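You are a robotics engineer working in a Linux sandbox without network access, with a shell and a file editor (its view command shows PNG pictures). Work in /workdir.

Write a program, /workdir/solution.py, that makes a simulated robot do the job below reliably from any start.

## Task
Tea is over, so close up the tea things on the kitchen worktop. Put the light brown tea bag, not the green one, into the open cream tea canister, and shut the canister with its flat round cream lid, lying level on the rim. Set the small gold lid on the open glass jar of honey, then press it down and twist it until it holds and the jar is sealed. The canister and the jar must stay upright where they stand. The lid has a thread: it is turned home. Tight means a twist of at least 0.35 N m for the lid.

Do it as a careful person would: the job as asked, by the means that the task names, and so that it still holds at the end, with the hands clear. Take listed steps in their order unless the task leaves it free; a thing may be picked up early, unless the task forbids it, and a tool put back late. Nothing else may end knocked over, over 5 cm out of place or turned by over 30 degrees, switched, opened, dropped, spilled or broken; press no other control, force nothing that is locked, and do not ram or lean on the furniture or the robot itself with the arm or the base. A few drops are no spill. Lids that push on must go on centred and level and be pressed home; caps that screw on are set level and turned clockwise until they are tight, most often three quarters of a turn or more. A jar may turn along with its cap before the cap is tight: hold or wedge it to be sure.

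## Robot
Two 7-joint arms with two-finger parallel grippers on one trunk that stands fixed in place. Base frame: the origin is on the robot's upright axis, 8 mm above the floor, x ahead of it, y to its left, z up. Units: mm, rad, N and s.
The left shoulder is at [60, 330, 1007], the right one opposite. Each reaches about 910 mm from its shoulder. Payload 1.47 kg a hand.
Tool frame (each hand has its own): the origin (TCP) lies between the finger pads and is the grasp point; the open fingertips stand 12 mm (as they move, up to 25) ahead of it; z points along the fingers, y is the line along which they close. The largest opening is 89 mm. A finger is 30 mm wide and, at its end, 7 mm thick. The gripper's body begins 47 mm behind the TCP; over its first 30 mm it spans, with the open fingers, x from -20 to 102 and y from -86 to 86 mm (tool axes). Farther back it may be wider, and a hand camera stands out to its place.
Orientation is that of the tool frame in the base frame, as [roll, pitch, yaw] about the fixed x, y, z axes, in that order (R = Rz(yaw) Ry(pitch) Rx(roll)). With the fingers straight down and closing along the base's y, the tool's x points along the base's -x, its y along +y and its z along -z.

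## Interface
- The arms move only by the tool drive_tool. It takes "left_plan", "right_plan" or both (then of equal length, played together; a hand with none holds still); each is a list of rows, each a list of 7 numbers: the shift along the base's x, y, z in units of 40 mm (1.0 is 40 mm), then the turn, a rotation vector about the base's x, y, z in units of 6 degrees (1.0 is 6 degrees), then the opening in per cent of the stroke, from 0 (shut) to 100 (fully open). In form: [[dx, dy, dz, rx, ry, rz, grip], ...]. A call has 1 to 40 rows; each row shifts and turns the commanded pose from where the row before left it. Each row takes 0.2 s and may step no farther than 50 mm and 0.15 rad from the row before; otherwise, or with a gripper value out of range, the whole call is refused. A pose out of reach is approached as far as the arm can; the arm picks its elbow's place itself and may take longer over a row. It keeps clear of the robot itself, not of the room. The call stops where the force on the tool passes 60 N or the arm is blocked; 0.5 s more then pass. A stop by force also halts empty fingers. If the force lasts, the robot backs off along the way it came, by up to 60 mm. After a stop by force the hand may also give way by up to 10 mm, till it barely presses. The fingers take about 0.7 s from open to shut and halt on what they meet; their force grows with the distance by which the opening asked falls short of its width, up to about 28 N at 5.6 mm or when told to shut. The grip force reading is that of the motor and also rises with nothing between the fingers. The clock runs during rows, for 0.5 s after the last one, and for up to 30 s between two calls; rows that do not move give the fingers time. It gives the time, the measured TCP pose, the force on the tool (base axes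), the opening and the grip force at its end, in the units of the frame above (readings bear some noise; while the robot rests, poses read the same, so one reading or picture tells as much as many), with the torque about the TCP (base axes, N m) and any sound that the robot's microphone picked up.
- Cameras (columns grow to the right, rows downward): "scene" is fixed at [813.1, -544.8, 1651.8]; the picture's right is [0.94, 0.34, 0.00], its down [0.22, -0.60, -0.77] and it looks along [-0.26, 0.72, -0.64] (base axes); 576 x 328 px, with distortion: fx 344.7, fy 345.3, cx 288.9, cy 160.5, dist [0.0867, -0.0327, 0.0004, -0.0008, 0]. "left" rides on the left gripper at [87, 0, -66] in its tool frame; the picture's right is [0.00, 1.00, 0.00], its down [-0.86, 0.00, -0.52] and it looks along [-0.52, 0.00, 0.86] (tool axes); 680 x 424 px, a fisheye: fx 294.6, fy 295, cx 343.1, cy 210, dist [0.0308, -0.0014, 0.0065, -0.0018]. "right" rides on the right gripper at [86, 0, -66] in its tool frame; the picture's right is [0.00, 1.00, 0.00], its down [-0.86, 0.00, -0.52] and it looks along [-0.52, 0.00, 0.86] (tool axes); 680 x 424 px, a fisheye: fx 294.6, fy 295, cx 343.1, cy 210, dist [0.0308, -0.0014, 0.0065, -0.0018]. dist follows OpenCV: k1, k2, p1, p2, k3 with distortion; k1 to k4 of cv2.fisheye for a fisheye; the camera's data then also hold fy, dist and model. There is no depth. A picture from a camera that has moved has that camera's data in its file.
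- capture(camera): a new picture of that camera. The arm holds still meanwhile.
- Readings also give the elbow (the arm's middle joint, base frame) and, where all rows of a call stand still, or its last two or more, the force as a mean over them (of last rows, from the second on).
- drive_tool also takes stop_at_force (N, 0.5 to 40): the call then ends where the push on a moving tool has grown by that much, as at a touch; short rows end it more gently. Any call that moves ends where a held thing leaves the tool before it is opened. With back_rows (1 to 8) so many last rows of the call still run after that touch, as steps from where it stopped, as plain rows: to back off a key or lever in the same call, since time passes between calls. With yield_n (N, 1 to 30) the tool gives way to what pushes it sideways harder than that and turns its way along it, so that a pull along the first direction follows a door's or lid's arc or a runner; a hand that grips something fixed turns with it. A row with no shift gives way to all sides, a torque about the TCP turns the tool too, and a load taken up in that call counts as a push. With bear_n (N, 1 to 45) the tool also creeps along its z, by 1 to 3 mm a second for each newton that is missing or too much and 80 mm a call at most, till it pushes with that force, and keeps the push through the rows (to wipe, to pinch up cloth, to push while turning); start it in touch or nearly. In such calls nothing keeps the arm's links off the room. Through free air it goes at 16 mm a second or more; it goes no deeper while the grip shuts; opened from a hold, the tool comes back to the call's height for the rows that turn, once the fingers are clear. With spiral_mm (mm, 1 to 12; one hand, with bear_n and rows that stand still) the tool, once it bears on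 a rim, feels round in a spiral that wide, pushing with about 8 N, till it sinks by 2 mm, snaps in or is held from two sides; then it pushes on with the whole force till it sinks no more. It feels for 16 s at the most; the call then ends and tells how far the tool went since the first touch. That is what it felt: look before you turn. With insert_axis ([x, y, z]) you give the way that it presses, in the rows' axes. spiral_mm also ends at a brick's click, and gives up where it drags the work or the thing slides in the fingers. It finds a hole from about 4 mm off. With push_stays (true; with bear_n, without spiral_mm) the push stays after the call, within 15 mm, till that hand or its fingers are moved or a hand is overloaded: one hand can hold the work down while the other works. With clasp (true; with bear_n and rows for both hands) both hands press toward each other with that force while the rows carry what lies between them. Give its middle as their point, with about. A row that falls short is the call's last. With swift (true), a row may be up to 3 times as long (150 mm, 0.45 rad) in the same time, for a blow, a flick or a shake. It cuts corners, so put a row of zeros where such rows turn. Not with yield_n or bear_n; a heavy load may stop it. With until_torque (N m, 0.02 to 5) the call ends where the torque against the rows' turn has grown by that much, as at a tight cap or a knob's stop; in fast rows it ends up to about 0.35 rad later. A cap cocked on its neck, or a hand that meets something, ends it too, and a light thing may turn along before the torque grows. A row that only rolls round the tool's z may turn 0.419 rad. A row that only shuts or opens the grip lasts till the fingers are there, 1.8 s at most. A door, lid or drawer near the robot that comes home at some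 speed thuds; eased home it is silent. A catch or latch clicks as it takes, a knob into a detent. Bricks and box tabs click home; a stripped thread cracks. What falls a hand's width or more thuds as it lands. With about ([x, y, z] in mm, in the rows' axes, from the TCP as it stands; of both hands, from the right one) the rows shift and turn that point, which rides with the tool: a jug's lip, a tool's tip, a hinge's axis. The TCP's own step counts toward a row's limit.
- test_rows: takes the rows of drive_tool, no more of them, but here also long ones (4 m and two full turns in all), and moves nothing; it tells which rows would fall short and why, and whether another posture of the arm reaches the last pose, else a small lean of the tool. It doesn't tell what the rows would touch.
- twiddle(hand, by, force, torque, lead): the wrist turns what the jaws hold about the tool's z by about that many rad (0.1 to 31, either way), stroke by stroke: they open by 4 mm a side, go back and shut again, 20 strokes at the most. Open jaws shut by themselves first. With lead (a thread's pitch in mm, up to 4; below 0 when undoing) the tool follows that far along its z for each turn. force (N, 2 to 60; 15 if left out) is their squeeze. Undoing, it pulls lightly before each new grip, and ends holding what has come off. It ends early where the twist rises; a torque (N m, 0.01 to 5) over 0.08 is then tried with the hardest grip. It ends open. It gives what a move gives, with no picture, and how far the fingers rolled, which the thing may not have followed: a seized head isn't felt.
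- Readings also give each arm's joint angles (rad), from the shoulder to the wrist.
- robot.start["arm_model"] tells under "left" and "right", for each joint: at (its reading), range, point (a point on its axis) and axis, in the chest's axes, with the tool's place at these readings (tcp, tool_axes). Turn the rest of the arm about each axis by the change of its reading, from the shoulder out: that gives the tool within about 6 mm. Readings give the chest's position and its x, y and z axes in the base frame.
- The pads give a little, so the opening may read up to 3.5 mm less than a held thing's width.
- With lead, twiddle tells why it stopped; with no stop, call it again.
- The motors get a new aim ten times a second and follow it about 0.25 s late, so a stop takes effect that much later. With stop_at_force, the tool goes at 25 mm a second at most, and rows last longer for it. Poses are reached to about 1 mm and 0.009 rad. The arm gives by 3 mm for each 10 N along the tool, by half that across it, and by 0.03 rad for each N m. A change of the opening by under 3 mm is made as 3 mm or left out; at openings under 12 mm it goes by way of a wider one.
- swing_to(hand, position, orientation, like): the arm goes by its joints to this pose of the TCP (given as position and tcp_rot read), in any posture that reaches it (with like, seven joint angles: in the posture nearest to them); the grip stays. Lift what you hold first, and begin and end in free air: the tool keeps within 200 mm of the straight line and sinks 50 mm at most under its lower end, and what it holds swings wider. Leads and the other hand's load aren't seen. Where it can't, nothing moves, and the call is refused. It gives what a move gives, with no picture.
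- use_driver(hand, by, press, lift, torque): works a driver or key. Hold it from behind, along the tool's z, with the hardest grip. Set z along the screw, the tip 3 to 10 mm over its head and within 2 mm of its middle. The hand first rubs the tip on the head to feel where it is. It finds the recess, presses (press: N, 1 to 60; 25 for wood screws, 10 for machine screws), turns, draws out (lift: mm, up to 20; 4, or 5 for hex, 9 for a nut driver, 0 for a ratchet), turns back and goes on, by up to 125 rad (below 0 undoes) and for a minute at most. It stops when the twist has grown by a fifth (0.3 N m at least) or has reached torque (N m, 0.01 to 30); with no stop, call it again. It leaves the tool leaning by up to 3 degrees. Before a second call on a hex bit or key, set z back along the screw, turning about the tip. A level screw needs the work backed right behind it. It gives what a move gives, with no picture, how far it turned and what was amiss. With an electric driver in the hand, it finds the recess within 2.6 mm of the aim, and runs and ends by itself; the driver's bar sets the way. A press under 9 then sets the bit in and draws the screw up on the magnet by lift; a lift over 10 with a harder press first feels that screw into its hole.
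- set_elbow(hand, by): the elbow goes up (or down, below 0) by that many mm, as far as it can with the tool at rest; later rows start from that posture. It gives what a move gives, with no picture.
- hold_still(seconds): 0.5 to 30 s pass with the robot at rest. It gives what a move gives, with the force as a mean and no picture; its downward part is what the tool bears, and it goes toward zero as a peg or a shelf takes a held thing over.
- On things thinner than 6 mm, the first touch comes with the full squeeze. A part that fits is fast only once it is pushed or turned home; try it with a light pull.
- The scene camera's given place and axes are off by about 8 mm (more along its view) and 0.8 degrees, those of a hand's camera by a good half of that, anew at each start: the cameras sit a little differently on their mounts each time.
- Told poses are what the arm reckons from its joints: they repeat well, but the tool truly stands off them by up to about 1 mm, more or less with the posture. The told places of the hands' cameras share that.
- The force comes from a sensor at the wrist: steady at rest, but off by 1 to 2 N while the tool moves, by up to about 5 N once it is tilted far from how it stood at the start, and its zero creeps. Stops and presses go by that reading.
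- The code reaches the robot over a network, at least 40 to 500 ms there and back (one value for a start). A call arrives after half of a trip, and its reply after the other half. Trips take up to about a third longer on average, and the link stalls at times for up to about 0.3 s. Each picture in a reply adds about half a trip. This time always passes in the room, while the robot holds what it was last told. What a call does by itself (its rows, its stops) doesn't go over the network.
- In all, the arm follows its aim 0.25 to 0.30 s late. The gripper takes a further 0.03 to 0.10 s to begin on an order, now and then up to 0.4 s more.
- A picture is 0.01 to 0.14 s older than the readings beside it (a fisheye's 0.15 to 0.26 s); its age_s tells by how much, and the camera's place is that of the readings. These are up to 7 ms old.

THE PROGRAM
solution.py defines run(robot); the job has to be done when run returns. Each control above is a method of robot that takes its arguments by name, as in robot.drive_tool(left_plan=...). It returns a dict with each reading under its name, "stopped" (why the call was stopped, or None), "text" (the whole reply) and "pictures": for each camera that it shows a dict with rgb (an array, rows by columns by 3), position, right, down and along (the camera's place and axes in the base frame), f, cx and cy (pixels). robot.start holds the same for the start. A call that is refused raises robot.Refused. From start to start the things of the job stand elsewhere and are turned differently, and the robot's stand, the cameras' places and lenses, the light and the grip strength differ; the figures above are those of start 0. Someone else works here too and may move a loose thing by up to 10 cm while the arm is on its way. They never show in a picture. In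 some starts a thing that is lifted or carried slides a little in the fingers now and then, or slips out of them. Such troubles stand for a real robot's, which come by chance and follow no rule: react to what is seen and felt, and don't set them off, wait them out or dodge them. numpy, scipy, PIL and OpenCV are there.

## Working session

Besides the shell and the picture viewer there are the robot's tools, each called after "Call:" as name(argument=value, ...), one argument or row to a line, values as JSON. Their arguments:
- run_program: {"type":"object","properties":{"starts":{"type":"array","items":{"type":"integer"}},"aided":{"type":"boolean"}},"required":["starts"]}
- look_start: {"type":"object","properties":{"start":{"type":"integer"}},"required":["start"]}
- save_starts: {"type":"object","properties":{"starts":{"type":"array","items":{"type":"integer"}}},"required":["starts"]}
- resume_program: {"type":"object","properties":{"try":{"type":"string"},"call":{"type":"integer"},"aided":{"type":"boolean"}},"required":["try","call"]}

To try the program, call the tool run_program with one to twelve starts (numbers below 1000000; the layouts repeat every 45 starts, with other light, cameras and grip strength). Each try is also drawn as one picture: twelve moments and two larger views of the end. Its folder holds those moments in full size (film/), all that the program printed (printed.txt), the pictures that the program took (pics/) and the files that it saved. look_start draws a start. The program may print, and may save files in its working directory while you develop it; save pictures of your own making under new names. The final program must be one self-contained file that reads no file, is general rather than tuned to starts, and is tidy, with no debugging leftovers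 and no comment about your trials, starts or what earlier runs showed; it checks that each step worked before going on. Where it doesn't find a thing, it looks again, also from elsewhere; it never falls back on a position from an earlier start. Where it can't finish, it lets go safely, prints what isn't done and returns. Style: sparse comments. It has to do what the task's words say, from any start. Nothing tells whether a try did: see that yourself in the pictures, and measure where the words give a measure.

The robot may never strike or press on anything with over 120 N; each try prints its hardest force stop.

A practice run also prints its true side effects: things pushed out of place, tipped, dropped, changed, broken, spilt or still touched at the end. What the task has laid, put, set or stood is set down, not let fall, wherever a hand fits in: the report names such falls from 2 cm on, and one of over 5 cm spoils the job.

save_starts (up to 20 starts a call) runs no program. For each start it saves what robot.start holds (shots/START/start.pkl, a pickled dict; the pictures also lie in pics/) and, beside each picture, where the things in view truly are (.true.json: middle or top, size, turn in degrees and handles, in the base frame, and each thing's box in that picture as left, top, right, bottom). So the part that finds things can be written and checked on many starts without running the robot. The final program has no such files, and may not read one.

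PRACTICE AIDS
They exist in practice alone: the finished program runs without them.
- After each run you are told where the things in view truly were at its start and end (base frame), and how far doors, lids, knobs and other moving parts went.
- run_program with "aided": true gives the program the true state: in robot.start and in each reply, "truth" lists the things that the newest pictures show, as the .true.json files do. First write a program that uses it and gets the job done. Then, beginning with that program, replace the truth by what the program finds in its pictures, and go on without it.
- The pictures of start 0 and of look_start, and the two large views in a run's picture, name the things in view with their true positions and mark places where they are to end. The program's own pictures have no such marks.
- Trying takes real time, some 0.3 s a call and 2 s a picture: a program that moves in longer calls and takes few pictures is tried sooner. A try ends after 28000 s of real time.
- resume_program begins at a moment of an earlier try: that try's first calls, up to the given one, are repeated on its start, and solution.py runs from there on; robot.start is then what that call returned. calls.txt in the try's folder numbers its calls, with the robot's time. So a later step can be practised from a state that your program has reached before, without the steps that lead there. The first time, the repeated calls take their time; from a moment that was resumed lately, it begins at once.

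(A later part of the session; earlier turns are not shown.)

```bash
cd /workdir/dev; wc -l vision.py motion.py job.py debug.py; cat job.py
```

```text
  316 vision.py
  162 motion.py
  644 job.py
   64 debug.py
 1186 total


# ---------------------------------------------------------------- the job

TIGHT, FIRM = 0.35, 0.5  # N m: the twist that the gold lid needs, and that which it is given
LID_SEAT, CAP_SEAT = 127, 101  # height of a lid's foot over its vessel's when it is home
LID_PITCH, LID_DROOP, DIP = 36.5, 13, 9
LOOKOUTS = (0, 30), (-45, 30), (-20, 55), (-65, 45), (35, 40)  # heading and lean

# How a held thing can shift: its pivot, the spread of its shifts and tilts, and guesses (forward, across, up, droop).
PLAY_IN_HAND = {
    BAG: ((0, 0, 4), (3, 0.3, 0.3, 0.1, 0.5), ((0, -7, 7), (0,), (0,), (0,))),
    LID: ((-44, 0, 8), (0.7, 3, 0.5, 0.5, 3), ((0,), (0, -8, 8), (0,), range(-18, 19, 3))),
    CAP: ((0, 0, 8), (2, 0.2, 2, 0.1, 0.3), ((0, -5, 5), (0,), (0, -4, 4, 8), (0,))),
}


def pinch_pose(point, heading, lean, opening):
    """The pose whose pads close on the upright through a point, with the fingers' lowest corner at its height."""
    tool, inset = attitude(heading, lean), min(13, 0.45 * lean)
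    return point - tool @ (-inset, 0, fingertip(opening)) + (16 - inset) * np.sin(np.radians(lean)) * UP, tool


def flange_pose(point, tool, opening):
    """The pose that has the lower fingertip's pad at a point, for jaws that close up and down."""
    return point - tool @ (0, -np.sign(tool[2, 1]) * opening / 2, fingertip(opening)), tool


class Job:
    def __init__(self, robot):
        self.arms = [Arm(robot, "left"), Arm(robot, "right")]
        self.troubles = Trouble, robot.Refused, ValueError, cv2.error
        self.foot, self.yaw, self.views = {}, {}, {}
        self.level = self.arms[0].shoulder[2]
        self.held = None  # the held thing's foot and axes in the tool frame
        self.taken_from = {}  # for an arm that holds something: its pose and opening at the pick
        self.flange_openings = cycle((25.5, 25.5, 27.5))  # jaws with far to go may flick the cream lid away
        self.empty_hue, self.high_side = None, ZERO
        self.turned, self.twist = 0, 0

    @property
    def crossing(self):
        return self.level + 210

    def arm_for(self, *names):
        """The arm nearer to these things; the other makes way."""
        arm, other = sorted(self.arms, key=lambda arm: max(apart(self.foot[name], arm.shoulder) for name in names))
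        self.withdraw(other)
        return arm

    def withdraw(self, arm):
        if np.linalg.norm(arm.tcp - arm.lookout()[0]) > 5:
            arm.travel(*arm.lookout(), self.crossing)

    def accomplish(self, step, worked):
        for _ in range(6):
            self.guarded(step)
            verdict = self.guarded(worked)
            if verdict or verdict is None and self.guarded(worked):
                return True
        return False

    def guarded(self, action):
        try:
            return action()
        except self.troubles as trouble:
            print("Trouble:", trouble)
            self.let_go()

    def let_go(self):
        """Sets down what is held where it was taken, and takes the hands away."""
        for arm in self.arms:
            with suppress(*self.troubles):
                if arm in self.taken_from:
                    tcp, tool, opening = self.taken_from[arm]
                    arm.travel(tcp + 35 * UP, tool, self.crossing, step=15)
                    arm.touch(34, 5)
                    self.release(arm, opening)
                    arm.drive(-25 * arm.tool[:, 2], step=5)
            with suppress(*self.troubles):
                self.withdraw(arm)

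    def release(self, arm, opening):
        arm.jaws(opening)
        del self.taken_from[arm]

    # ---- finding things

    def find_things(self):
        pairs = []
        for arm in self.arms:
            arm.swing(*arm.lookout(15))
            shots = []
            for heading, arm.grip in ((15, 89), (-15, 89), (0, 40)):
                arm.move(*arm.lookout(heading))
                shots.append(arm.shot())
            arm.mount = calibrate(shots)
            pairs.append([View(*shot, arm.mount) for shot in shots[:2]])
        self.level = worktop_height(pairs) + 1
        self.survey([CANISTER, LID, BAG, JAR, CAP], sum(pairs, []))
        self.level = np.median([foot[2] for foot in self.foot.values()])

    def survey(self, names, views):
        """Finds things anywhere in reach, looking from more and more places."""
        def missing():
            return [name for name in names if not any(
                some and self.note(some, name, (600, 0, self.level), 750) for some in (views, views[-1:]))]

        names = missing()
        for (heading, lean), arm in product(LOOKOUTS, self.arms[::-1]):
            if names:
                arm.grip = 89
                arm.travel(*arm.lookout(max(heading, -40) if arm.side == "left" else heading, lean), self.crossing)
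                views = views + [arm.look()]
                self.withdraw(arm)
                names = missing()
        if names:
            raise Trouble("cannot find the " + " and the ".join(names))

    def note(self, views, name, centre, reach):
        """Records where the pictures show a thing. Returns whether they do."""
        if name == BAG and reach > 300:
            if CANISTER not in self.foot or LID not in self.foot:
                return False
            centre, reach = self.foot[CANISTER], 300
        found = detect(views, name, np.array(centre, float), reach)
        if name == BAG:
            found = [f for f in found if self.brownness(views, f[1]) > 0.02]
            found.sort(key=lambda f: -self.brownness(views, f[1]) if f[0] > 0.55 else 1)
        if found:
            self.foot[name], self.yaw[name], self.views[name] = *found[0][1:], views
        return bool(found)

    def brownness(self, views, foot):
        """How much redder and darker than the cream lid a tea bag is; the green one is neither."""
        pairs = [(view.tint(foot + 6 * UP, 12), view.tint(self.foot[LID] + 26 * UP, 26)) for view in views]
        bag, lid = max(pairs, key=lambda pair: pair[0][2] * pair[1][2] - pair[0][1] - pair[1][1])
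        return (bag[0] - lid[0]) @ (1, -1.3, 0)

    def views_of(self, arm, point, back=45, tool=None):
        """Two pictures from over a point, the last with the camera right above it."""
        heading, views = arm.heading(point), []
        if tool is None:
            arm.grip = 89
        for aside in (-70, 0):
            tcp = (point + spin(heading) @ (-back, aside, 0)) * FLAT + self.crossing * UP
            tools = [attitude(heading, lean) for lean in range(35, 71, 5)] if tool is None else [tool]
            while arm.slack(tcp, tools[-1]) < 10:
                tcp = tcp - 10 * ahead(heading)
            arm.travel(tcp, next(t for t in tools if arm.slack(tcp, t) >= 10), self.crossing)
            views.append(arm.look())
        return views

    def find(self, arm, name, tool=None):
        """Locates a thing from close by. A hand that holds something keeps the given tool axes."""
        for back, reach in ((45, 130), (130, 300), (45, 130), (75, 130), (20, 130)):
            last = self.foot[name] * FLAT + self.level * UP
            if not self.note(self.views_of(arm, last, back, tool), name, last, reach):
                if reach == 300 and tool is None:
                    self.survey([name], [])
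            elif tool is not None or reach == 130 and apart(last, self.foot[name]) < 110:
                return self.foot[name]
        raise Trouble(f"cannot find the {name}")

    def still_there(self, name, view):
        foot, yaw, shares = refine(self.views[name] + [view], name, self.foot[name], self.yaw[name])
        if shares[-1] < 0.8 * LEAST_SHARE[name] or apart(foot, self.foot[name]) > 3:
            return False
        self.foot[name], self.yaw[name] = foot, yaw
        return True

    # ---- choosing and making grips

    def room(self, arm, pose, opening, ignore):
        """The least of a pose's margins: to the things around it and to the end of the arm's reach."""
        spheres = hand_spheres(*pose, opening)
        gaps = [gap_to_tube(spheres, foot, *SIZE[name]) for name, foot in self.foot.items() if name not in ignore]
        return min(arm.slack(*pose), arm.slack(pose[0] * FLAT + self.crossing * UP, pose[1]), *gaps)

    def least_lean(self, arm, point, start):
        """The steepest way, from start on, in which the fingers reach down to a point."""
        return next((lean for lean in range(start, 65, 2)
                     if self.room(arm, pinch_pose(point, arm.heading(point), lean, 50), 50, SIZE) > 10), 65)

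    def reach_for(self, arm, name, opening, choose):
        """Brings the open hand just over the pose that choose() gives, starting over if the thing seems moved."""
        seen_at = ZERO
        for _ in range(4):
            found_again = apart(seen_at, self.find(arm, name)) < 3
            seen_at, (tcp, tool) = self.foot[name], choose()
            arm.grip = opening
            arm.travel(tcp + 45 * UP, tool, self.crossing)
            if self.still_there(name, arm.look()) or found_again:
                tcp = tcp + self.foot[name] - seen_at
                if not arm.drive(tcp + 8 * UP - arm.tcp, step=5, stop_at_force=6):
                    arm.move(tcp + 6 * UP, tool, exact=True)
                    if self.still_there(name, arm.look()) or found_again:
                        return tcp
        raise Trouble(f"cannot get at the {name}")

    def pick(self, arm, name, opening, squeeze, headings, leans):
        """Takes a flat thing by its sides and lifts it."""
        def choose():
            own = arm.heading(self.foot[name])
            poses = [(pinch_pose(self.foot[name], h, lean, opening), 0.05 * abs(h - own) + 0.1 * lean)
                     for h in headings() for lean in leans if abs(h - own) < 80]
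            return max(poses, key=lambda p: min(self.room(arm, p[0], opening, [name]), 15) - p[1] / 4)[0]

        tcp = self.reach_for(arm, name, opening, choose)
        if not arm.touch(22):
            raise Trouble(f"found no ground beside the {name}")
        foot = self.foot[name] + (arm.tcp - tcp) * UP
        arm.drive(2.8 * UP)
        self.taken_from[arm] = arm.tcp, arm.tool, opening
        arm.jaws(squeeze)
        self.held = (foot - arm.tcp) @ arm.tool * (1, 0, 1), arm.tool.T @ facing(arm.tool)
        arm.move(arm.tcp + 30 * UP, step=8)

    def reach_for_flange(self, arm, opening):
        def choose():
            foot, own, options = self.foot[LID], arm.heading(self.foot[LID]), []
            for turn, roll in product(range(-70, 71, 10), (-90, 90)):
                way, tool = ahead(own + turn), attitude(own + turn, 90 - LID_PITCH, roll)
                tcp, _ = flange_pose(foot - 60 * way + 5.8 * UP, tool, opening)
                room = min(*(self.room(arm, (tcp + d * way, tool), opening, [LID]) for d in (0, 30)),
                           apart(foot + 16 * way, self.foot[CANISTER]) - 94)
                options.append((min(room, 15) - 0.03 * abs(turn) - 0.001 * roll, tcp, tool))
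            return max(options, key=lambda option: option[0])[1:]

        tcp = self.reach_for(arm, LID, opening, choose)
        if not arm.touch(8.5, 2):
            arm.move(tcp + UP, exact=True)

    def pinch_lid(self, arm):
        """The cream lid is wider than the jaws open, so they take its flange from above and below."""
        way, across = facing(arm.tool)[:, 0], (self.foot[LID] - arm.tcp) @ arm.tool[:, 0]
        arm.drive(20 * way, step=3, stop_at_force=12)
        if not 13 < arm.jaws(0) < 25:
            arm.jaws(28)
            arm.drive(-20 * way, step=5)
            raise Trouble("the jaws missed the cream lid")
        self.taken_from[arm] = arm.tcp, arm.tool, 28
        arm.move(arm.tcp + 30 * UP + 9 * way, step=2)
        arm.move(arm.tcp * FLAT + self.crossing * UP, step=15)
        axes = facing(arm.tool) @ spin(LID_DROOP, (0, 1, 0))
        foot = axes @ (44, 0, -8) + across * arm.tool[:, 0] - flange_pose(ZERO, arm.tool, arm.opening)[0]
        self.held = foot @ arm.tool, arm.tool.T @ axes
        self.check_hold(arm, LID, arm.look())

    # ---- carrying

    def check_hold(self, arm, name, view):
        """Updates from a picture how the held thing sits in the fingers."""
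        if arm.opening < 8:
            del self.taken_from[arm]
            raise Trouble(f"the {name} slipped out of the fingers")
        pivot, spread, guesses = PLAY_IN_HAND[name]
        foot, axes = arm.tcp + arm.tool @ self.held[0], arm.tool @ self.held[1]
        about, fits = foot + axes @ pivot, []
        for *shift, droop in product(*guesses):
            turn, shift = spin(droop, axes[:, 1]), axes @ shift
            guess = about + shift + turn @ (foot - about)
            fits.append(fit_tilted([view], name, guess, turn @ axes, about + shift, spread))
        foot, axes, share = max(fits, key=lambda f: f[2] - 0.006 * np.linalg.norm(f[0] - foot))
        if share > (0.3 if name == LID else 0.5):
            self.held = (foot - arm.tcp) @ arm.tool, arm.tool.T @ axes

    def over(self, arm, vessel, forward, height, tilt):
        """The pose that has the held thing's foot at this place from a vessel's mouth, its far side tilted down."""
        heading = arm.heading(self.foot[vessel])
        tool = spin(heading) @ spin(tilt, (0, 1, 0)) @ self.held[1].T
        return self.foot[vessel] + spin(heading) @ (forward, 0, SIZE[vessel][1] + height) - tool @ self.held[0], tool

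    def bring(self, arm, name, vessel, *place):
        """Carries the held thing to a place over a vessel, until a picture from there confirms both."""
        found_again = False
        for _ in range(5):
            arm.travel(*self.over(arm, vessel, *place), self.crossing, step=18, rate=5)
            arm.unwind()
            view, seen_at = arm.look(), self.foot[vessel]
            self.check_hold(arm, name, view)
            if not (self.still_there(vessel, view) or found_again):
                found_again = apart(self.find(arm, vessel, arm.tool), seen_at) < 3
            elif np.linalg.norm(self.over(arm, vessel, *place)[0] - arm.tcp) < 6:
                return
        raise Trouble(f"cannot get the {name} over the {vessel}")

    def ease_on(self, arm, vessel, forward, height, tilt):
        """Dips a tilted lid's far edge past the rim, draws it against the rim, which centres it, and rights it."""
        arm.move(*self.over(arm, vessel, forward, 22, DIP), step=15, rate=4)
        arm.move(*self.over(arm, vessel, forward, 11, DIP), exact=True, step=6)
        if arm.touch(11 - height, 3):
            arm.drive(1.5 * UP)
        axes = spin(arm.heading(self.foot[vessel]))
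        arm.drive(axes @ (-1.7 * forward, 0, 0), step=1)
        far_edge = arm.tcp + arm.tool @ self.held[0] + axes @ (SIZE[vessel][0] - 6, 0, 0)
        arm.drive(turn=(tilt - DIP) * axes[:, 1], about=far_edge, rate=0.7, stop_at_force=3)

    def is_on(self, name, vessel, height):
< truncated lines 306-361 >
...() - self.empty_hue, (20, 92)))
        floor = self.foot[CANISTER] + 3 * UP
        squares = candidates(self.views[CANISTER][-1:], BAG, floor, 20, 1.5)
        if patch > 0.08 or any(score > 0.62 and apart(foot, floor) < 22 for score, foot, _ in squares):
            del self.foot[BAG]
        return BAG not in self.foot

    # ---- cream lid

    def lay_on_cream_lid(self):
        arm = self.arm_for(LID, CANISTER)
        self.reach_for_flange(arm, next(self.flange_openings))
        self.lift_onto_canister(arm)

    def lift_onto_canister(self, arm):
        self.pinch_lid(arm)
        for _ in range(3):
            self.bring(arm, LID, CANISTER, -3, 45, DIP)
            opening = arm.opening
            self.ease_on(arm, CANISTER, -3.5, 3.5, 3)
            if abs(arm.opening - opening) < 0.6:  # else the lid has sagged since the last picture
                break
        arm.touch(10, 2)
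        self.roll_off_rim(arm)

    def roll_off_rim(self, arm):
        """Tips the jaws as they open: the lower finger lies on the rim, and a plain pull would drag the canister."""
        (way, across, _), tool, opening = facing(arm.tool).T, arm.tool, arm.opening
        tip = arm.tcp - flange_pose(ZERO, tool, opening)[0]
        del self.taken_from[arm]
        for share in np.linspace(0, 1, 7)[1:]:
            arm.grip = opening + share * (44 - opening)
            tipped = spin(share * (lean_of(tool) - 35), across) @ tool
            arm.move(*flange_pose(tip - share ** 2 * (3 * way + 2 * UP), tipped, arm.grip), rate=3)
        arm.drive(3 * UP - 2 * way, step=1)
        arm.drive(-20 * way, step=4)

    def cream_lid_is_on(self):
        return self.is_on(LID, CANISTER, LID_SEAT + 3)

    def press_cream_lid(self):
        arm = self.arm_for(CANISTER)
        if self.high_side.any():
            faces_arm = self.high_side @ ahead(arm.heading(self.foot[LID])) < -0.5
            (self.lay_cream_lid_anew if faces_arm else self.nudge_cream_lid)(arm)
            if not self.cream_lid_is_on():
                raise Trouble("the cream lid is no longer on the canister")
        arm.jaws(0)
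        tcp, tool = self.fingertips_on(arm, self.top_when_home(LID, CANISTER, LID_SEAT) + 20 * self.high_side)
        arm.travel(tcp + 25 * UP, tool, self.crossing)
        self.push_down(arm, tcp, tool, 45)

    def lay_cream_lid_anew(self, arm):
        """Takes a lid that hangs on the rim by its high side and lays it on again."""
        point = self.foot[LID] * FLAT + 62 * self.high_side + (self.foot[CANISTER][2] + 144) * UP
        heading = np.degrees(np.arctan2(*-self.high_side[1::-1]))
        poses = [flange_pose(point, attitude(heading, 90 - LID_PITCH, roll), 28) for roll in (-90, 90)]
        arm.grip = 28
        self.withdraw(arm)
        arm.travel(*max(poses, key=lambda pose: self.room(arm, pose, 28, [LID, CANISTER])), self.crossing, exact=True)
        self.lift_onto_canister(arm)

    def nudge_cream_lid(self, arm):
        """Pushes a lid that hangs on the rim inward from its high side."""
        lid, way = self.foot[LID], self.high_side
        for distance in range(50, 90):
            tcp, tool = self.fingertips_on(arm, lid * FLAT + distance * way + (self.foot[CANISTER][2] + 146) * UP)
            if gap_to_tube(hand_spheres(tcp, tool, 0), lid, 49, 26) > 6:
                break
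        arm.jaws(0)
        arm.travel(tcp, tool, self.crossing, step=10)
        arm.drive(-(14 + 6 * max(0, way @ tool[:, 2])) * way, step=1, stop_at_force=5)
        arm.move(tcp, step=5)

    def top_when_home(self, name, vessel, seat):
        return self.foot[name] * FLAT + (self.foot[vessel][2] + seat + SIZE[name][1]) * UP

    def feel_lid(self, name, vessel, seat):
        """How far a lid stands proud of its seat at three spots, and the directions of these from its middle."""
        arm, top = self.arm_for(vessel), self.top_when_home(name, vessel, seat)
        spots = np.array([ahead(arm.heading(top) + a) for a in (180, 60, -60)])
        tcp, tool = self.fingertips_on(arm, top)
        arm.jaws(0)
        arm.travel(tcp + 25 * UP, tool, self.crossing)
        return [self.push_down(arm, tcp + 0.55 * SIZE[name][0] * spot, tool) for spot in spots], spots

    def cream_lid_is_home(self):
        heights, spots = self.feel_lid(LID, CANISTER, LID_SEAT)
        self.high_side = unit(heights @ spots) if np.ptp(heights) > 1.8 else ZERO
        return np.ptp(heights) <= 1.8 and np.mean(heights) < 3

    # ---- gold lid

    def set_on_gold_lid(self):
        arm = self.arm_for(JAR, CAP)
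        lean = self.least_lean(arm, self.find(arm, JAR) + 113 * UP, 15) + DIP
        self.pick(arm, CAP, 70, 0, lambda: range(-150, 151, 10), range(min(lean, 64), 65, 4))
        self.bring(arm, CAP, JAR, -65, 25, 0)
        if abs(arm.opening - 57) > 4:
            raise Trouble("the gold lid sits badly in the fingers")
        self.ease_on(arm, JAR, 3.5, -9, 0)
        arm.touch(12, 5)
        if arm.tcp[2] > self.over(arm, JAR, 0, -5, 0)[0][2]:
            arm.drive(rest=2, bear_n=8, spiral_mm=4, insert_axis=[0, 0, -1])
        if arm.tcp[2] > self.over(arm, JAR, 0, -4.5, 0)[0][2]:
            raise Trouble("the gold lid does not go over the jar's neck")
        self.release(arm, 70)
        arm.move(arm.tcp + 30 * UP, step=8)

    def gold_lid_is_on(self):
        if not self.is_on(CAP, JAR, CAP_SEAT + 3):
            return False
        self.foot[JAR] = self.foot[CAP] * FLAT + self.foot[JAR] * UP
        return True

    def best_stroke(self, arm, leans, holder):
        """The merit of the best clockwise stroke on the gold lid, with its lean and its headings, from and to."""
        def margin(heading, lean, lift):
            pose = pinch_pose(self.foot[JAR] + (CAP_SEAT + 3.5 + lift) * UP, heading, lean, 57)
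            return min(self.room(arm, pose, 68, [JAR, CAP]), gap_between(hand_spheres(*pose, 68), holder), 22)

        own, best = arm.heading(self.foot[JAR]), (-999, None)
        headings = own + np.arange(75, -76, -5)
        for lean in leans:
            margins = [margin(heading, lean, 0) for heading in headings]
            for first, last in combinations(range(len(headings)), 2):
                start, end, least = headings[first], headings[last], min(margins[first:last + 1])
                merit = start - end + least - 0.3 * abs(lean - 15) - 0.2 * abs((start + end) / 2 - own)
                if 4 <= last - first <= 11 and least > 7 and merit > best[0]:
                    if min(margin(start, lean, lift) for lift in (25, 50, 90, 135)) > 7:
                        best = merit, (lean, start, end)
        return best

    def plan_hold(self, arm, other):
        """The other hand's pose on the jar and the stroke that stays clear of it; None if it cannot reach."""
        jar, best = self.foot[JAR], (-999, None)
        for turn, (height, lean) in product(range(-40, 41, 10), ((66, 73), (46, 69))):
            way, tool = ahead(other.heading(jar) + turn), attitude(other.heading(jar) + turn, lean)
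            short = max(10, -other.slack(jar + height * UP, tool) / np.cos(np.radians(turn)))
            tcp = jar + height * UP - short * way
            if short < 37 and self.room(other, (tcp - 65 * way, tool), 89, [JAR, CAP]) > 15:
                merit, stroke = self.best_stroke(arm, range(5, 76, 10), hand_spheres(tcp, tool, 66))
                best = max(best, (merit - 0.3 * abs(turn) - 3 * short, (tcp, tool, stroke)), key=lambda b: b[0])
        return best[1]

    def tighten_gold_lid(self):
        arm = self.arm_for(JAR)
        other = self.arms[arm is self.arms[0]]
        plan = self.plan_hold(arm, other)
        if plan is None:
            return self.tighten_one_handed(arm, other)
        tcp, tool, stroke = plan
        behind = tcp - 65 * facing(tool)[:, 0]
        self.withdraw(arm)
        other.grip = 89
        other.travel(behind, tool, self.crossing + 10, step=25)
        try:
            self.sight_jar(arm, stroke)
            other.drive(tcp - other.tcp, step=5, stop_at_force=6)
            if apart(tcp, other.tcp) > 5:
                raise Trouble("the other hand does not get to the jar")
            if apart(tcp, self.foot[JAR]) > 20:  # mere fingertips squeeze the jar away unless its lid is held
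                self.screw(arm, stroke, 450, 13, other)
            elif abs(other.jaws(0) - 66) < 6:
                self.screw(arm, stroke, 450, 8)
            else:
                raise Trouble("the other hand missed the jar")
        finally:
            arm.travel(*arm.lookout(), self.crossing + 40)
            other.jaws(89)
            other.move(behind, tool, step=15)

    def sight_jar(self, arm, stroke):
        """The jar's foot, from a picture of the gold lid on it, taken just over the start of the stroke."""
        (lean, start, _), arm.grip = stroke, 68
        above = pinch_pose(self.foot[JAR] + 145 * UP, start, lean, 57)
        arm.travel(*above, self.crossing + 40 if apart(above[0], arm.tcp) > 10 else 0, step=25)
        foot, _, shares = refine([arm.look()], CAP, self.foot[JAR] + (CAP_SEAT + 1.5) * UP, 0, 2)
        if shares[0] < 0.5:
            raise Trouble("the jar has moved")
        self.foot[CAP], self.foot[JAR] = foot, foot * FLAT + self.foot[JAR] * UP
        return self.foot[JAR]

    def screw(self, arm, stroke, angle, push, helper=None):
        """Presses and turns the gold lid, stroke by stroke, until it is firm or has turned by this angle."""
        (lean, start, end), limit = stroke, self.turned + angle
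        axis = self.sight_jar(arm, stroke) + (CAP_SEAT + 3.5) * UP
        tcp, tool = pinch_pose(axis, start, lean, 57)
        try:
            while self.turned < limit - 5 and self.twist < FIRM:
                arm.move(tcp, tool, exact=True, step=8)
                twist = self.make_stroke(arm, axis, min(start - end, limit - self.turned), push, helper)
                self.twist = max(self.twist, twist)
                self.turned += max(5, turn_between(arm.tool, tool)[2])
                if twist > TIGHT:  # the pads may slip before the twist is firm
                    limit = min(limit, self.turned + 40)
                arm.move(arm.tcp * FLAT + tcp * UP, exact=True)
                arm.drive(turn=turn_between(arm.tool, tool) * UP, about=axis)
        finally:
            arm.jaws(68)
            arm.move(tcp, tool)
            arm.move(tcp + 40 * UP, step=10)

    def make_stroke(self, arm, axis, angle, push, helper):
        """One clockwise stroke, which goes on in small steps if it is stopped early. Returns the twist at its end."""
        tool, free, idle = arm.tool, arm.force, arm.twist(axis)
        if abs(arm.jaws(0) - 57) > 4:
            raise Trouble("the fingers missed the gold lid")
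        arm.press(push, free)
        if helper:
            helper.jaws(50)
        for _ in range(2):
            if arm.drive(ZERO, -angle / 2 * UP, axis, rate=2.5 if self.turned + angle < 225 else 0.8, until_torque=0.2):
                break
        for _ in range(int(min(angle, 20) - turn_between(arm.tool, tool)[2])):
            strain = (arm.force - arm.tool @ tool.T @ free - push * UP) * (UP if helper else 1)
            arm.drive((0.4 * strain).clip(-8, 8), -UP, axis, rest=2)
            if arm.twist(axis) - idle > FIRM + 0.08:
                break
        arm.drive(rest=2)
        loaded = arm.twist(axis)
        if helper:
            helper.jaws(76)
        arm.unload(free)
        arm.jaws(68)
        return loaded - arm.twist(axis)

    def tighten_one_handed(self, arm, other):
        """Pressing keeps the jar still only while the lid runs down its thread, so the last twist is wrung on."""
        stroke = self.best_stroke(arm, [15], hand_spheres(other.tcp, other.tool, 89))[1]
        if stroke is None:
            raise Trouble("the jar stands too far off for one hand")
        self.screw(arm, stroke, max(270 - self.turned, 25), 16)
        if self.gold_lid_is_on():
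            self.twist = max(self.twist, self.wring(arm, self.sight_jar(arm, stroke), 13.5))

    def wring(self, arm, jar, offset):
        """Cants the open jaws like a wrench, one finger on the lid and one on the jar, both off their axis.

        The push that holds the jar down goes through the lid. Returns the twist between the lid and the jar.
        """
        way, axes = ahead(arm.heading(jar)), spin(arm.heading(jar) + 30)
        beside_jar, beside_lid = np.sqrt(np.square([34, 28.3]) - offset ** 2)
        drop = np.sqrt(89 ** 2 + 8 ** 2 - (beside_jar + beside_lid) ** 2)
        cant = np.degrees(np.arctan2(drop, beside_jar + beside_lid) - np.arctan2(8, 89))
        on_lid, hinge = jar + axes @ (-offset, -beside_lid, 115), axes[:, 0]
        tool = spin(-cant, hinge) @ axes @ attitude(0, 0)
        tcp, arm.grip = on_lid - tool @ (15, 44.5, fingertip(89) - 8), 89
        for shift in (0, 6, 80), (0, 6, 10), (0, -2, 6):
            arm.move(tcp + axes @ shift, tool, exact=True)
        free, idle = arm.force, arm.moment(on_lid)
        if not arm.touch(16):
            raise Trouble("the finger missed the gold lid")
        pressing = dict(bear_n=45, insert_axis=[0, 0, -1], push_stays=True)
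        arm.press(10, free)
        arm.drive(-6 * way, step=0.7, rest=8, **pressing)
        for _ in range(6):
            strain = arm.force - free
            if strain[2] > 25:  # the finger runs off a lid that is still loose
                arm.drive(0.4 * strain * FLAT, -1.7 * hinge, on_lid - drop / 2 * UP, rate=0.5, rest=2, **pressing)
        couple = (arm.moment(on_lid) - idle) @ hinge
        for _ in range(3):  # the cant and the push have to ease together, or the jar tips
            arm.drive(10 * UP + 2 * way, 2 * hinge, jar, rate=0.3)
        arm.unload(free)
        arm.drive(turn=turn_between(arm.tool, tool) + 4 * hinge, about=on_lid, rate=1)
        arm.move(arm.tcp + axes @ (0, 8, 80), step=5)
        return couple * offset / drop

    def jar_is_sealed(self):
        if not self.gold_lid_is_on() or self.twist < TIGHT:
            return False
        heights, _ = self.feel_lid(CAP, JAR, CAP_SEAT)
        return np.ptp(heights) < 1.5 and np.mean(heights) < 5


def run(robot):
    job = Job(robot)
    steps = [("find the tea things", job.find_things, lambda: len(job.foot) == len(SIZE)),
             ("put the tea bag into the canister", job.put_in_tea_bag, job.tea_bag_is_in),
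             ("lay the cream lid on the canister", job.lay_on_cream_lid, job.cream_lid_is_on),
             ("press the cream lid home", job.press_cream_lid, job.cream_lid_is_home),
             ("set the gold lid on the honey jar", job.set_on_gold_lid, job.gold_lid_is_on),
             ("screw the gold lid tight", job.tighten_gold_lid, job.jar_is_sealed)]
    while steps and job.accomplish(*steps[0][1:]):
        del steps[0]
    job.let_go()
    if steps:
        print("Not done:", "; ".join(step[0] for step in steps))
    else:
        print(f"Done. The gold lid took a twist of {job.twist:.2f} N m.")
```

```bash
cd /workdir/dev; cat motion.py
```

```text
# ---------------------------------------------------------------- moving

def attitude(heading, lean, roll=0):
    """Tool axes with the fingers down, leant out along the heading; at roll 0 the camera is on the far side."""
    return spin(heading) @ spin(-lean, (0, 1, 0)) @ np.diag([1.0, -1.0, -1.0]) @ spin(roll)


def facing(tool):
    """Level axes whose x is the heading of the fingers."""
    return spin(np.degrees(np.arctan2(tool[1, 2], tool[0, 2])))


def lean_of(tool):
    return np.degrees(np.arccos(-tool[2, 2]))


def turn_between(axes, others):
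    return Rotation.from_matrix(others @ axes.T).as_rotvec(degrees=True)


def hand_spheres(tcp, tool, opening):
    """Centres and radii of spheres that cover a hand with its camera."""
    y, z = opening / 2, fingertip(opening)
    rods = [((x, y + 3.5, z - 4), (x, y + 3.5, z - 38), 4.5, 5) for x in (-12, 0, 12)]
    rods += [((x, y + 11, z - 46), (x, 20, -76), 8, 4) for x in (-9, 9)]
    rods += [((0, y + 7, z - 16), (0, y + 9, z - 42), 8, 3), ((0, y + 28, z - 64), (0, 40, -90), 15, 4),
             ((0, 10, -66), (0, 33, -66), 20, 2), ((0, 15, -108), (0, 12, -163), 40, 3),
             ((-40, 12, -100), (-40, 12, -105), 22, 1), ((0, 0, -190), (0, 0, -265), 44, 4),
             ((90, 0, -82), (90, 0, -82), 18, 1), ((75, 0, -92), (45, 0, -113), 13, 3)]
    centres = np.vstack([np.linspace(a, b, n) for a, b, _, n in rods])
    radii = np.concatenate([[radius] * n for _, _, radius, n in rods])
    return tcp + np.vstack([centres, centres * (1, -1, 1)]) @ tool.T, np.tile(radii, 2)


def gap_between(a, b):
    return (cdist(a[0], b[0]) - a[1][:, None] - b[1]).min()


def gap_to_tube(spheres, foot, outer, height, inner=0):
    centres, radii = spheres
    out = np.maximum(apart(centres, foot) - outer, inner - apart(centres, foot))
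    return (np.hypot(out.clip(0), (centres[:, 2] - foot[2] - height).clip(0)) - radii).min()


class Arm:
    def __init__(self, robot, side):
        self.robot, self.side, self.mount = robot, side, None
        self.shoulder = np.array([60.0, 330.0 if side == "left" else -330.0, 1007.0])
        self.read(robot.start)
        self.grip = self.opening

    def read(self, reply):
        value = {key[len(self.side) + 1:]: reply[key] for key in reply if key.startswith(self.side)}
        self.tcp = np.array(value["position"], float)
        self.tool = Rotation.from_euler("xyz", value["tcp_rot"]).as_matrix()
        self.force = np.array(value.get("mean force", value["ft_force"]), float)
        self.torque = np.array(value["ft_torque"], float)
        self.opening, self.joints = value["opening"], value["joint angles"]

    def heading(self, point):
        return np.degrees(np.arctan2(*(point - self.shoulder)[1::-1]))

    def slack(self, tcp, tool):
        """How much farther the arm could stretch at this pose."""
        reach = tcp - 247 * tool[:, 2] - self.shoulder
        along = reach @ tool[:, 2]
        return 648 - np.hypot(along, np.sqrt(reach @ reach - along ** 2) - 76)

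    def drive(self, shift=ZERO, turn=ZERO, about=None, step=40, rate=8, rest=0, **options):
        """Shifts the tool and turns it about a point, by step mm and rate degrees a row. Returns why it stopped."""
        lever = ZERO if about is None else self.tcp - about
        count = int(np.ceil(np.clip(max(np.linalg.norm(shift) / step, np.linalg.norm(turn) / rate), 1, 40 - rest)))
        path = np.array([shift * f + spin(f, turn) @ lever for f in np.linspace(0, 1, count + 1)])
        rows = np.zeros((count + rest, 7))
        rows[:count, :3], rows[:count, 3:6], rows[:, 6] = np.diff(path, axis=0) / 40, turn / count / 6, self.grip / 0.89
        reply = self.robot.drive_tool(**{self.side + "_plan": rows.clip(None, 100).tolist()}, **options)
        self.read(reply)
        return reply["stopped"] or ""

    def move(self, tcp, tool=None, exact=False, **options):
        """Goes straight to a pose through free air."""
        tool = self.tool if tool is None else tool
        for _ in range(4):
            stopped = self.drive(tcp - self.tcp, turn_between(self.tool, tool), rest=1, **options)
            if stopped and "left the tool" not in stopped:
                raise Trouble(f"the {self.side} arm was stopped: {stopped}")
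            if np.linalg.norm(tcp - self.tcp) < (0.7 if exact else 3):
                return
        if np.linalg.norm(tcp - self.tcp) > 3:
            raise Trouble(f"the {self.side} arm does not reach")

    def swing(self, tcp, tool):
        """Goes by the joints into an easy posture; on a straight way out, the shoulder may wind up."""
        self.read(self.robot.swing_to(hand=self.side, position=tcp.tolist(), like=[0, 0, 0, 1.4, 0, 0.6, 0],
                                      orientation=Rotation.from_matrix(tool).as_euler("xyz").tolist()))

    def unwind(self):
        """Near the end of the wrist's roll, the tool would stray from a straight way."""
        if abs(self.joints[-1]) > 2:
            with suppress(self.robot.Refused):
                self.swing(self.tcp, self.tool)

    def travel(self, tcp, tool, height, **options):
        """Goes to a pose, crossing over at no less than this height."""
        if self.tcp[2] > self.lookout()[0][2] - 5:
            with suppress(self.robot.Refused):
                self.swing((tcp - 40 * ahead(self.heading(tcp))) * FLAT + max(tcp[2], height + 40) * UP, tool)
        elif self.tcp[2] < height - 10:
            self.move(self.tcp * FLAT + height * UP, **options)
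        if tcp[2] < height - 10:
            self.move(tcp * FLAT + height * UP, tool, **options)
        self.move(tcp, tool, **options)

    def jaws(self, opening):
        self.grip = opening
        self.drive(rest=2)
        return self.opening

    def touch(self, depth, force=2.5):
        """Sinks until it is stopped twice at one height, by depth at the most. Returns whether it was."""
        lowest, stopped_at = self.tcp[2] - depth, np.inf
        for _ in range(6):
            stopped = "force" in self.drive((lowest - self.tcp[2]) * UP, step=0.7, stop_at_force=force)
            if self.tcp[2] > stopped_at - 1:
                return True
            if stopped:
                stopped_at = self.tcp[2]
            elif self.tcp[2] < lowest + 2:
                break
        return stopped_at < lowest + 3

    def press(self, force, free):
        """Pushes straight down with this force; free is the force read with no contact."""
        for _ in range(14):
            strain = self.force - free - force * UP
            if strain[2] > -2 or "limit" in self.drive((strain / 2).clip(-7, 7), step=3, rest=2):
                return

    def unload(self, free):
        for _ in range(10):
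            if self.force[2] - free[2] < 6:
                return
            self.drive(((self.force - free) * (0.5, 0.5, 0.7)).clip(-10, 10), step=5, rest=2)

    def moment(self, point):
        return self.torque + np.cross((self.tcp - point) / 1000, self.force)

    def twist(self, axis):
        """The torque on the tool about the upright through a point, anticlockwise from above."""
        return self.moment(axis)[2]

    def shot(self):
        return self.robot.capture(camera=self.side)["pictures"][self.side], self.tcp, self.tool, self.opening

    def look(self):
        return View(*self.shot(), self.mount)

    def lookout(self, heading=0, lean=50):
        """A pose high over the worktop, clear of all that stands on it."""
        return self.shoulder + 450 * ahead(heading) + 210 * UP, attitude(heading, lean)
```

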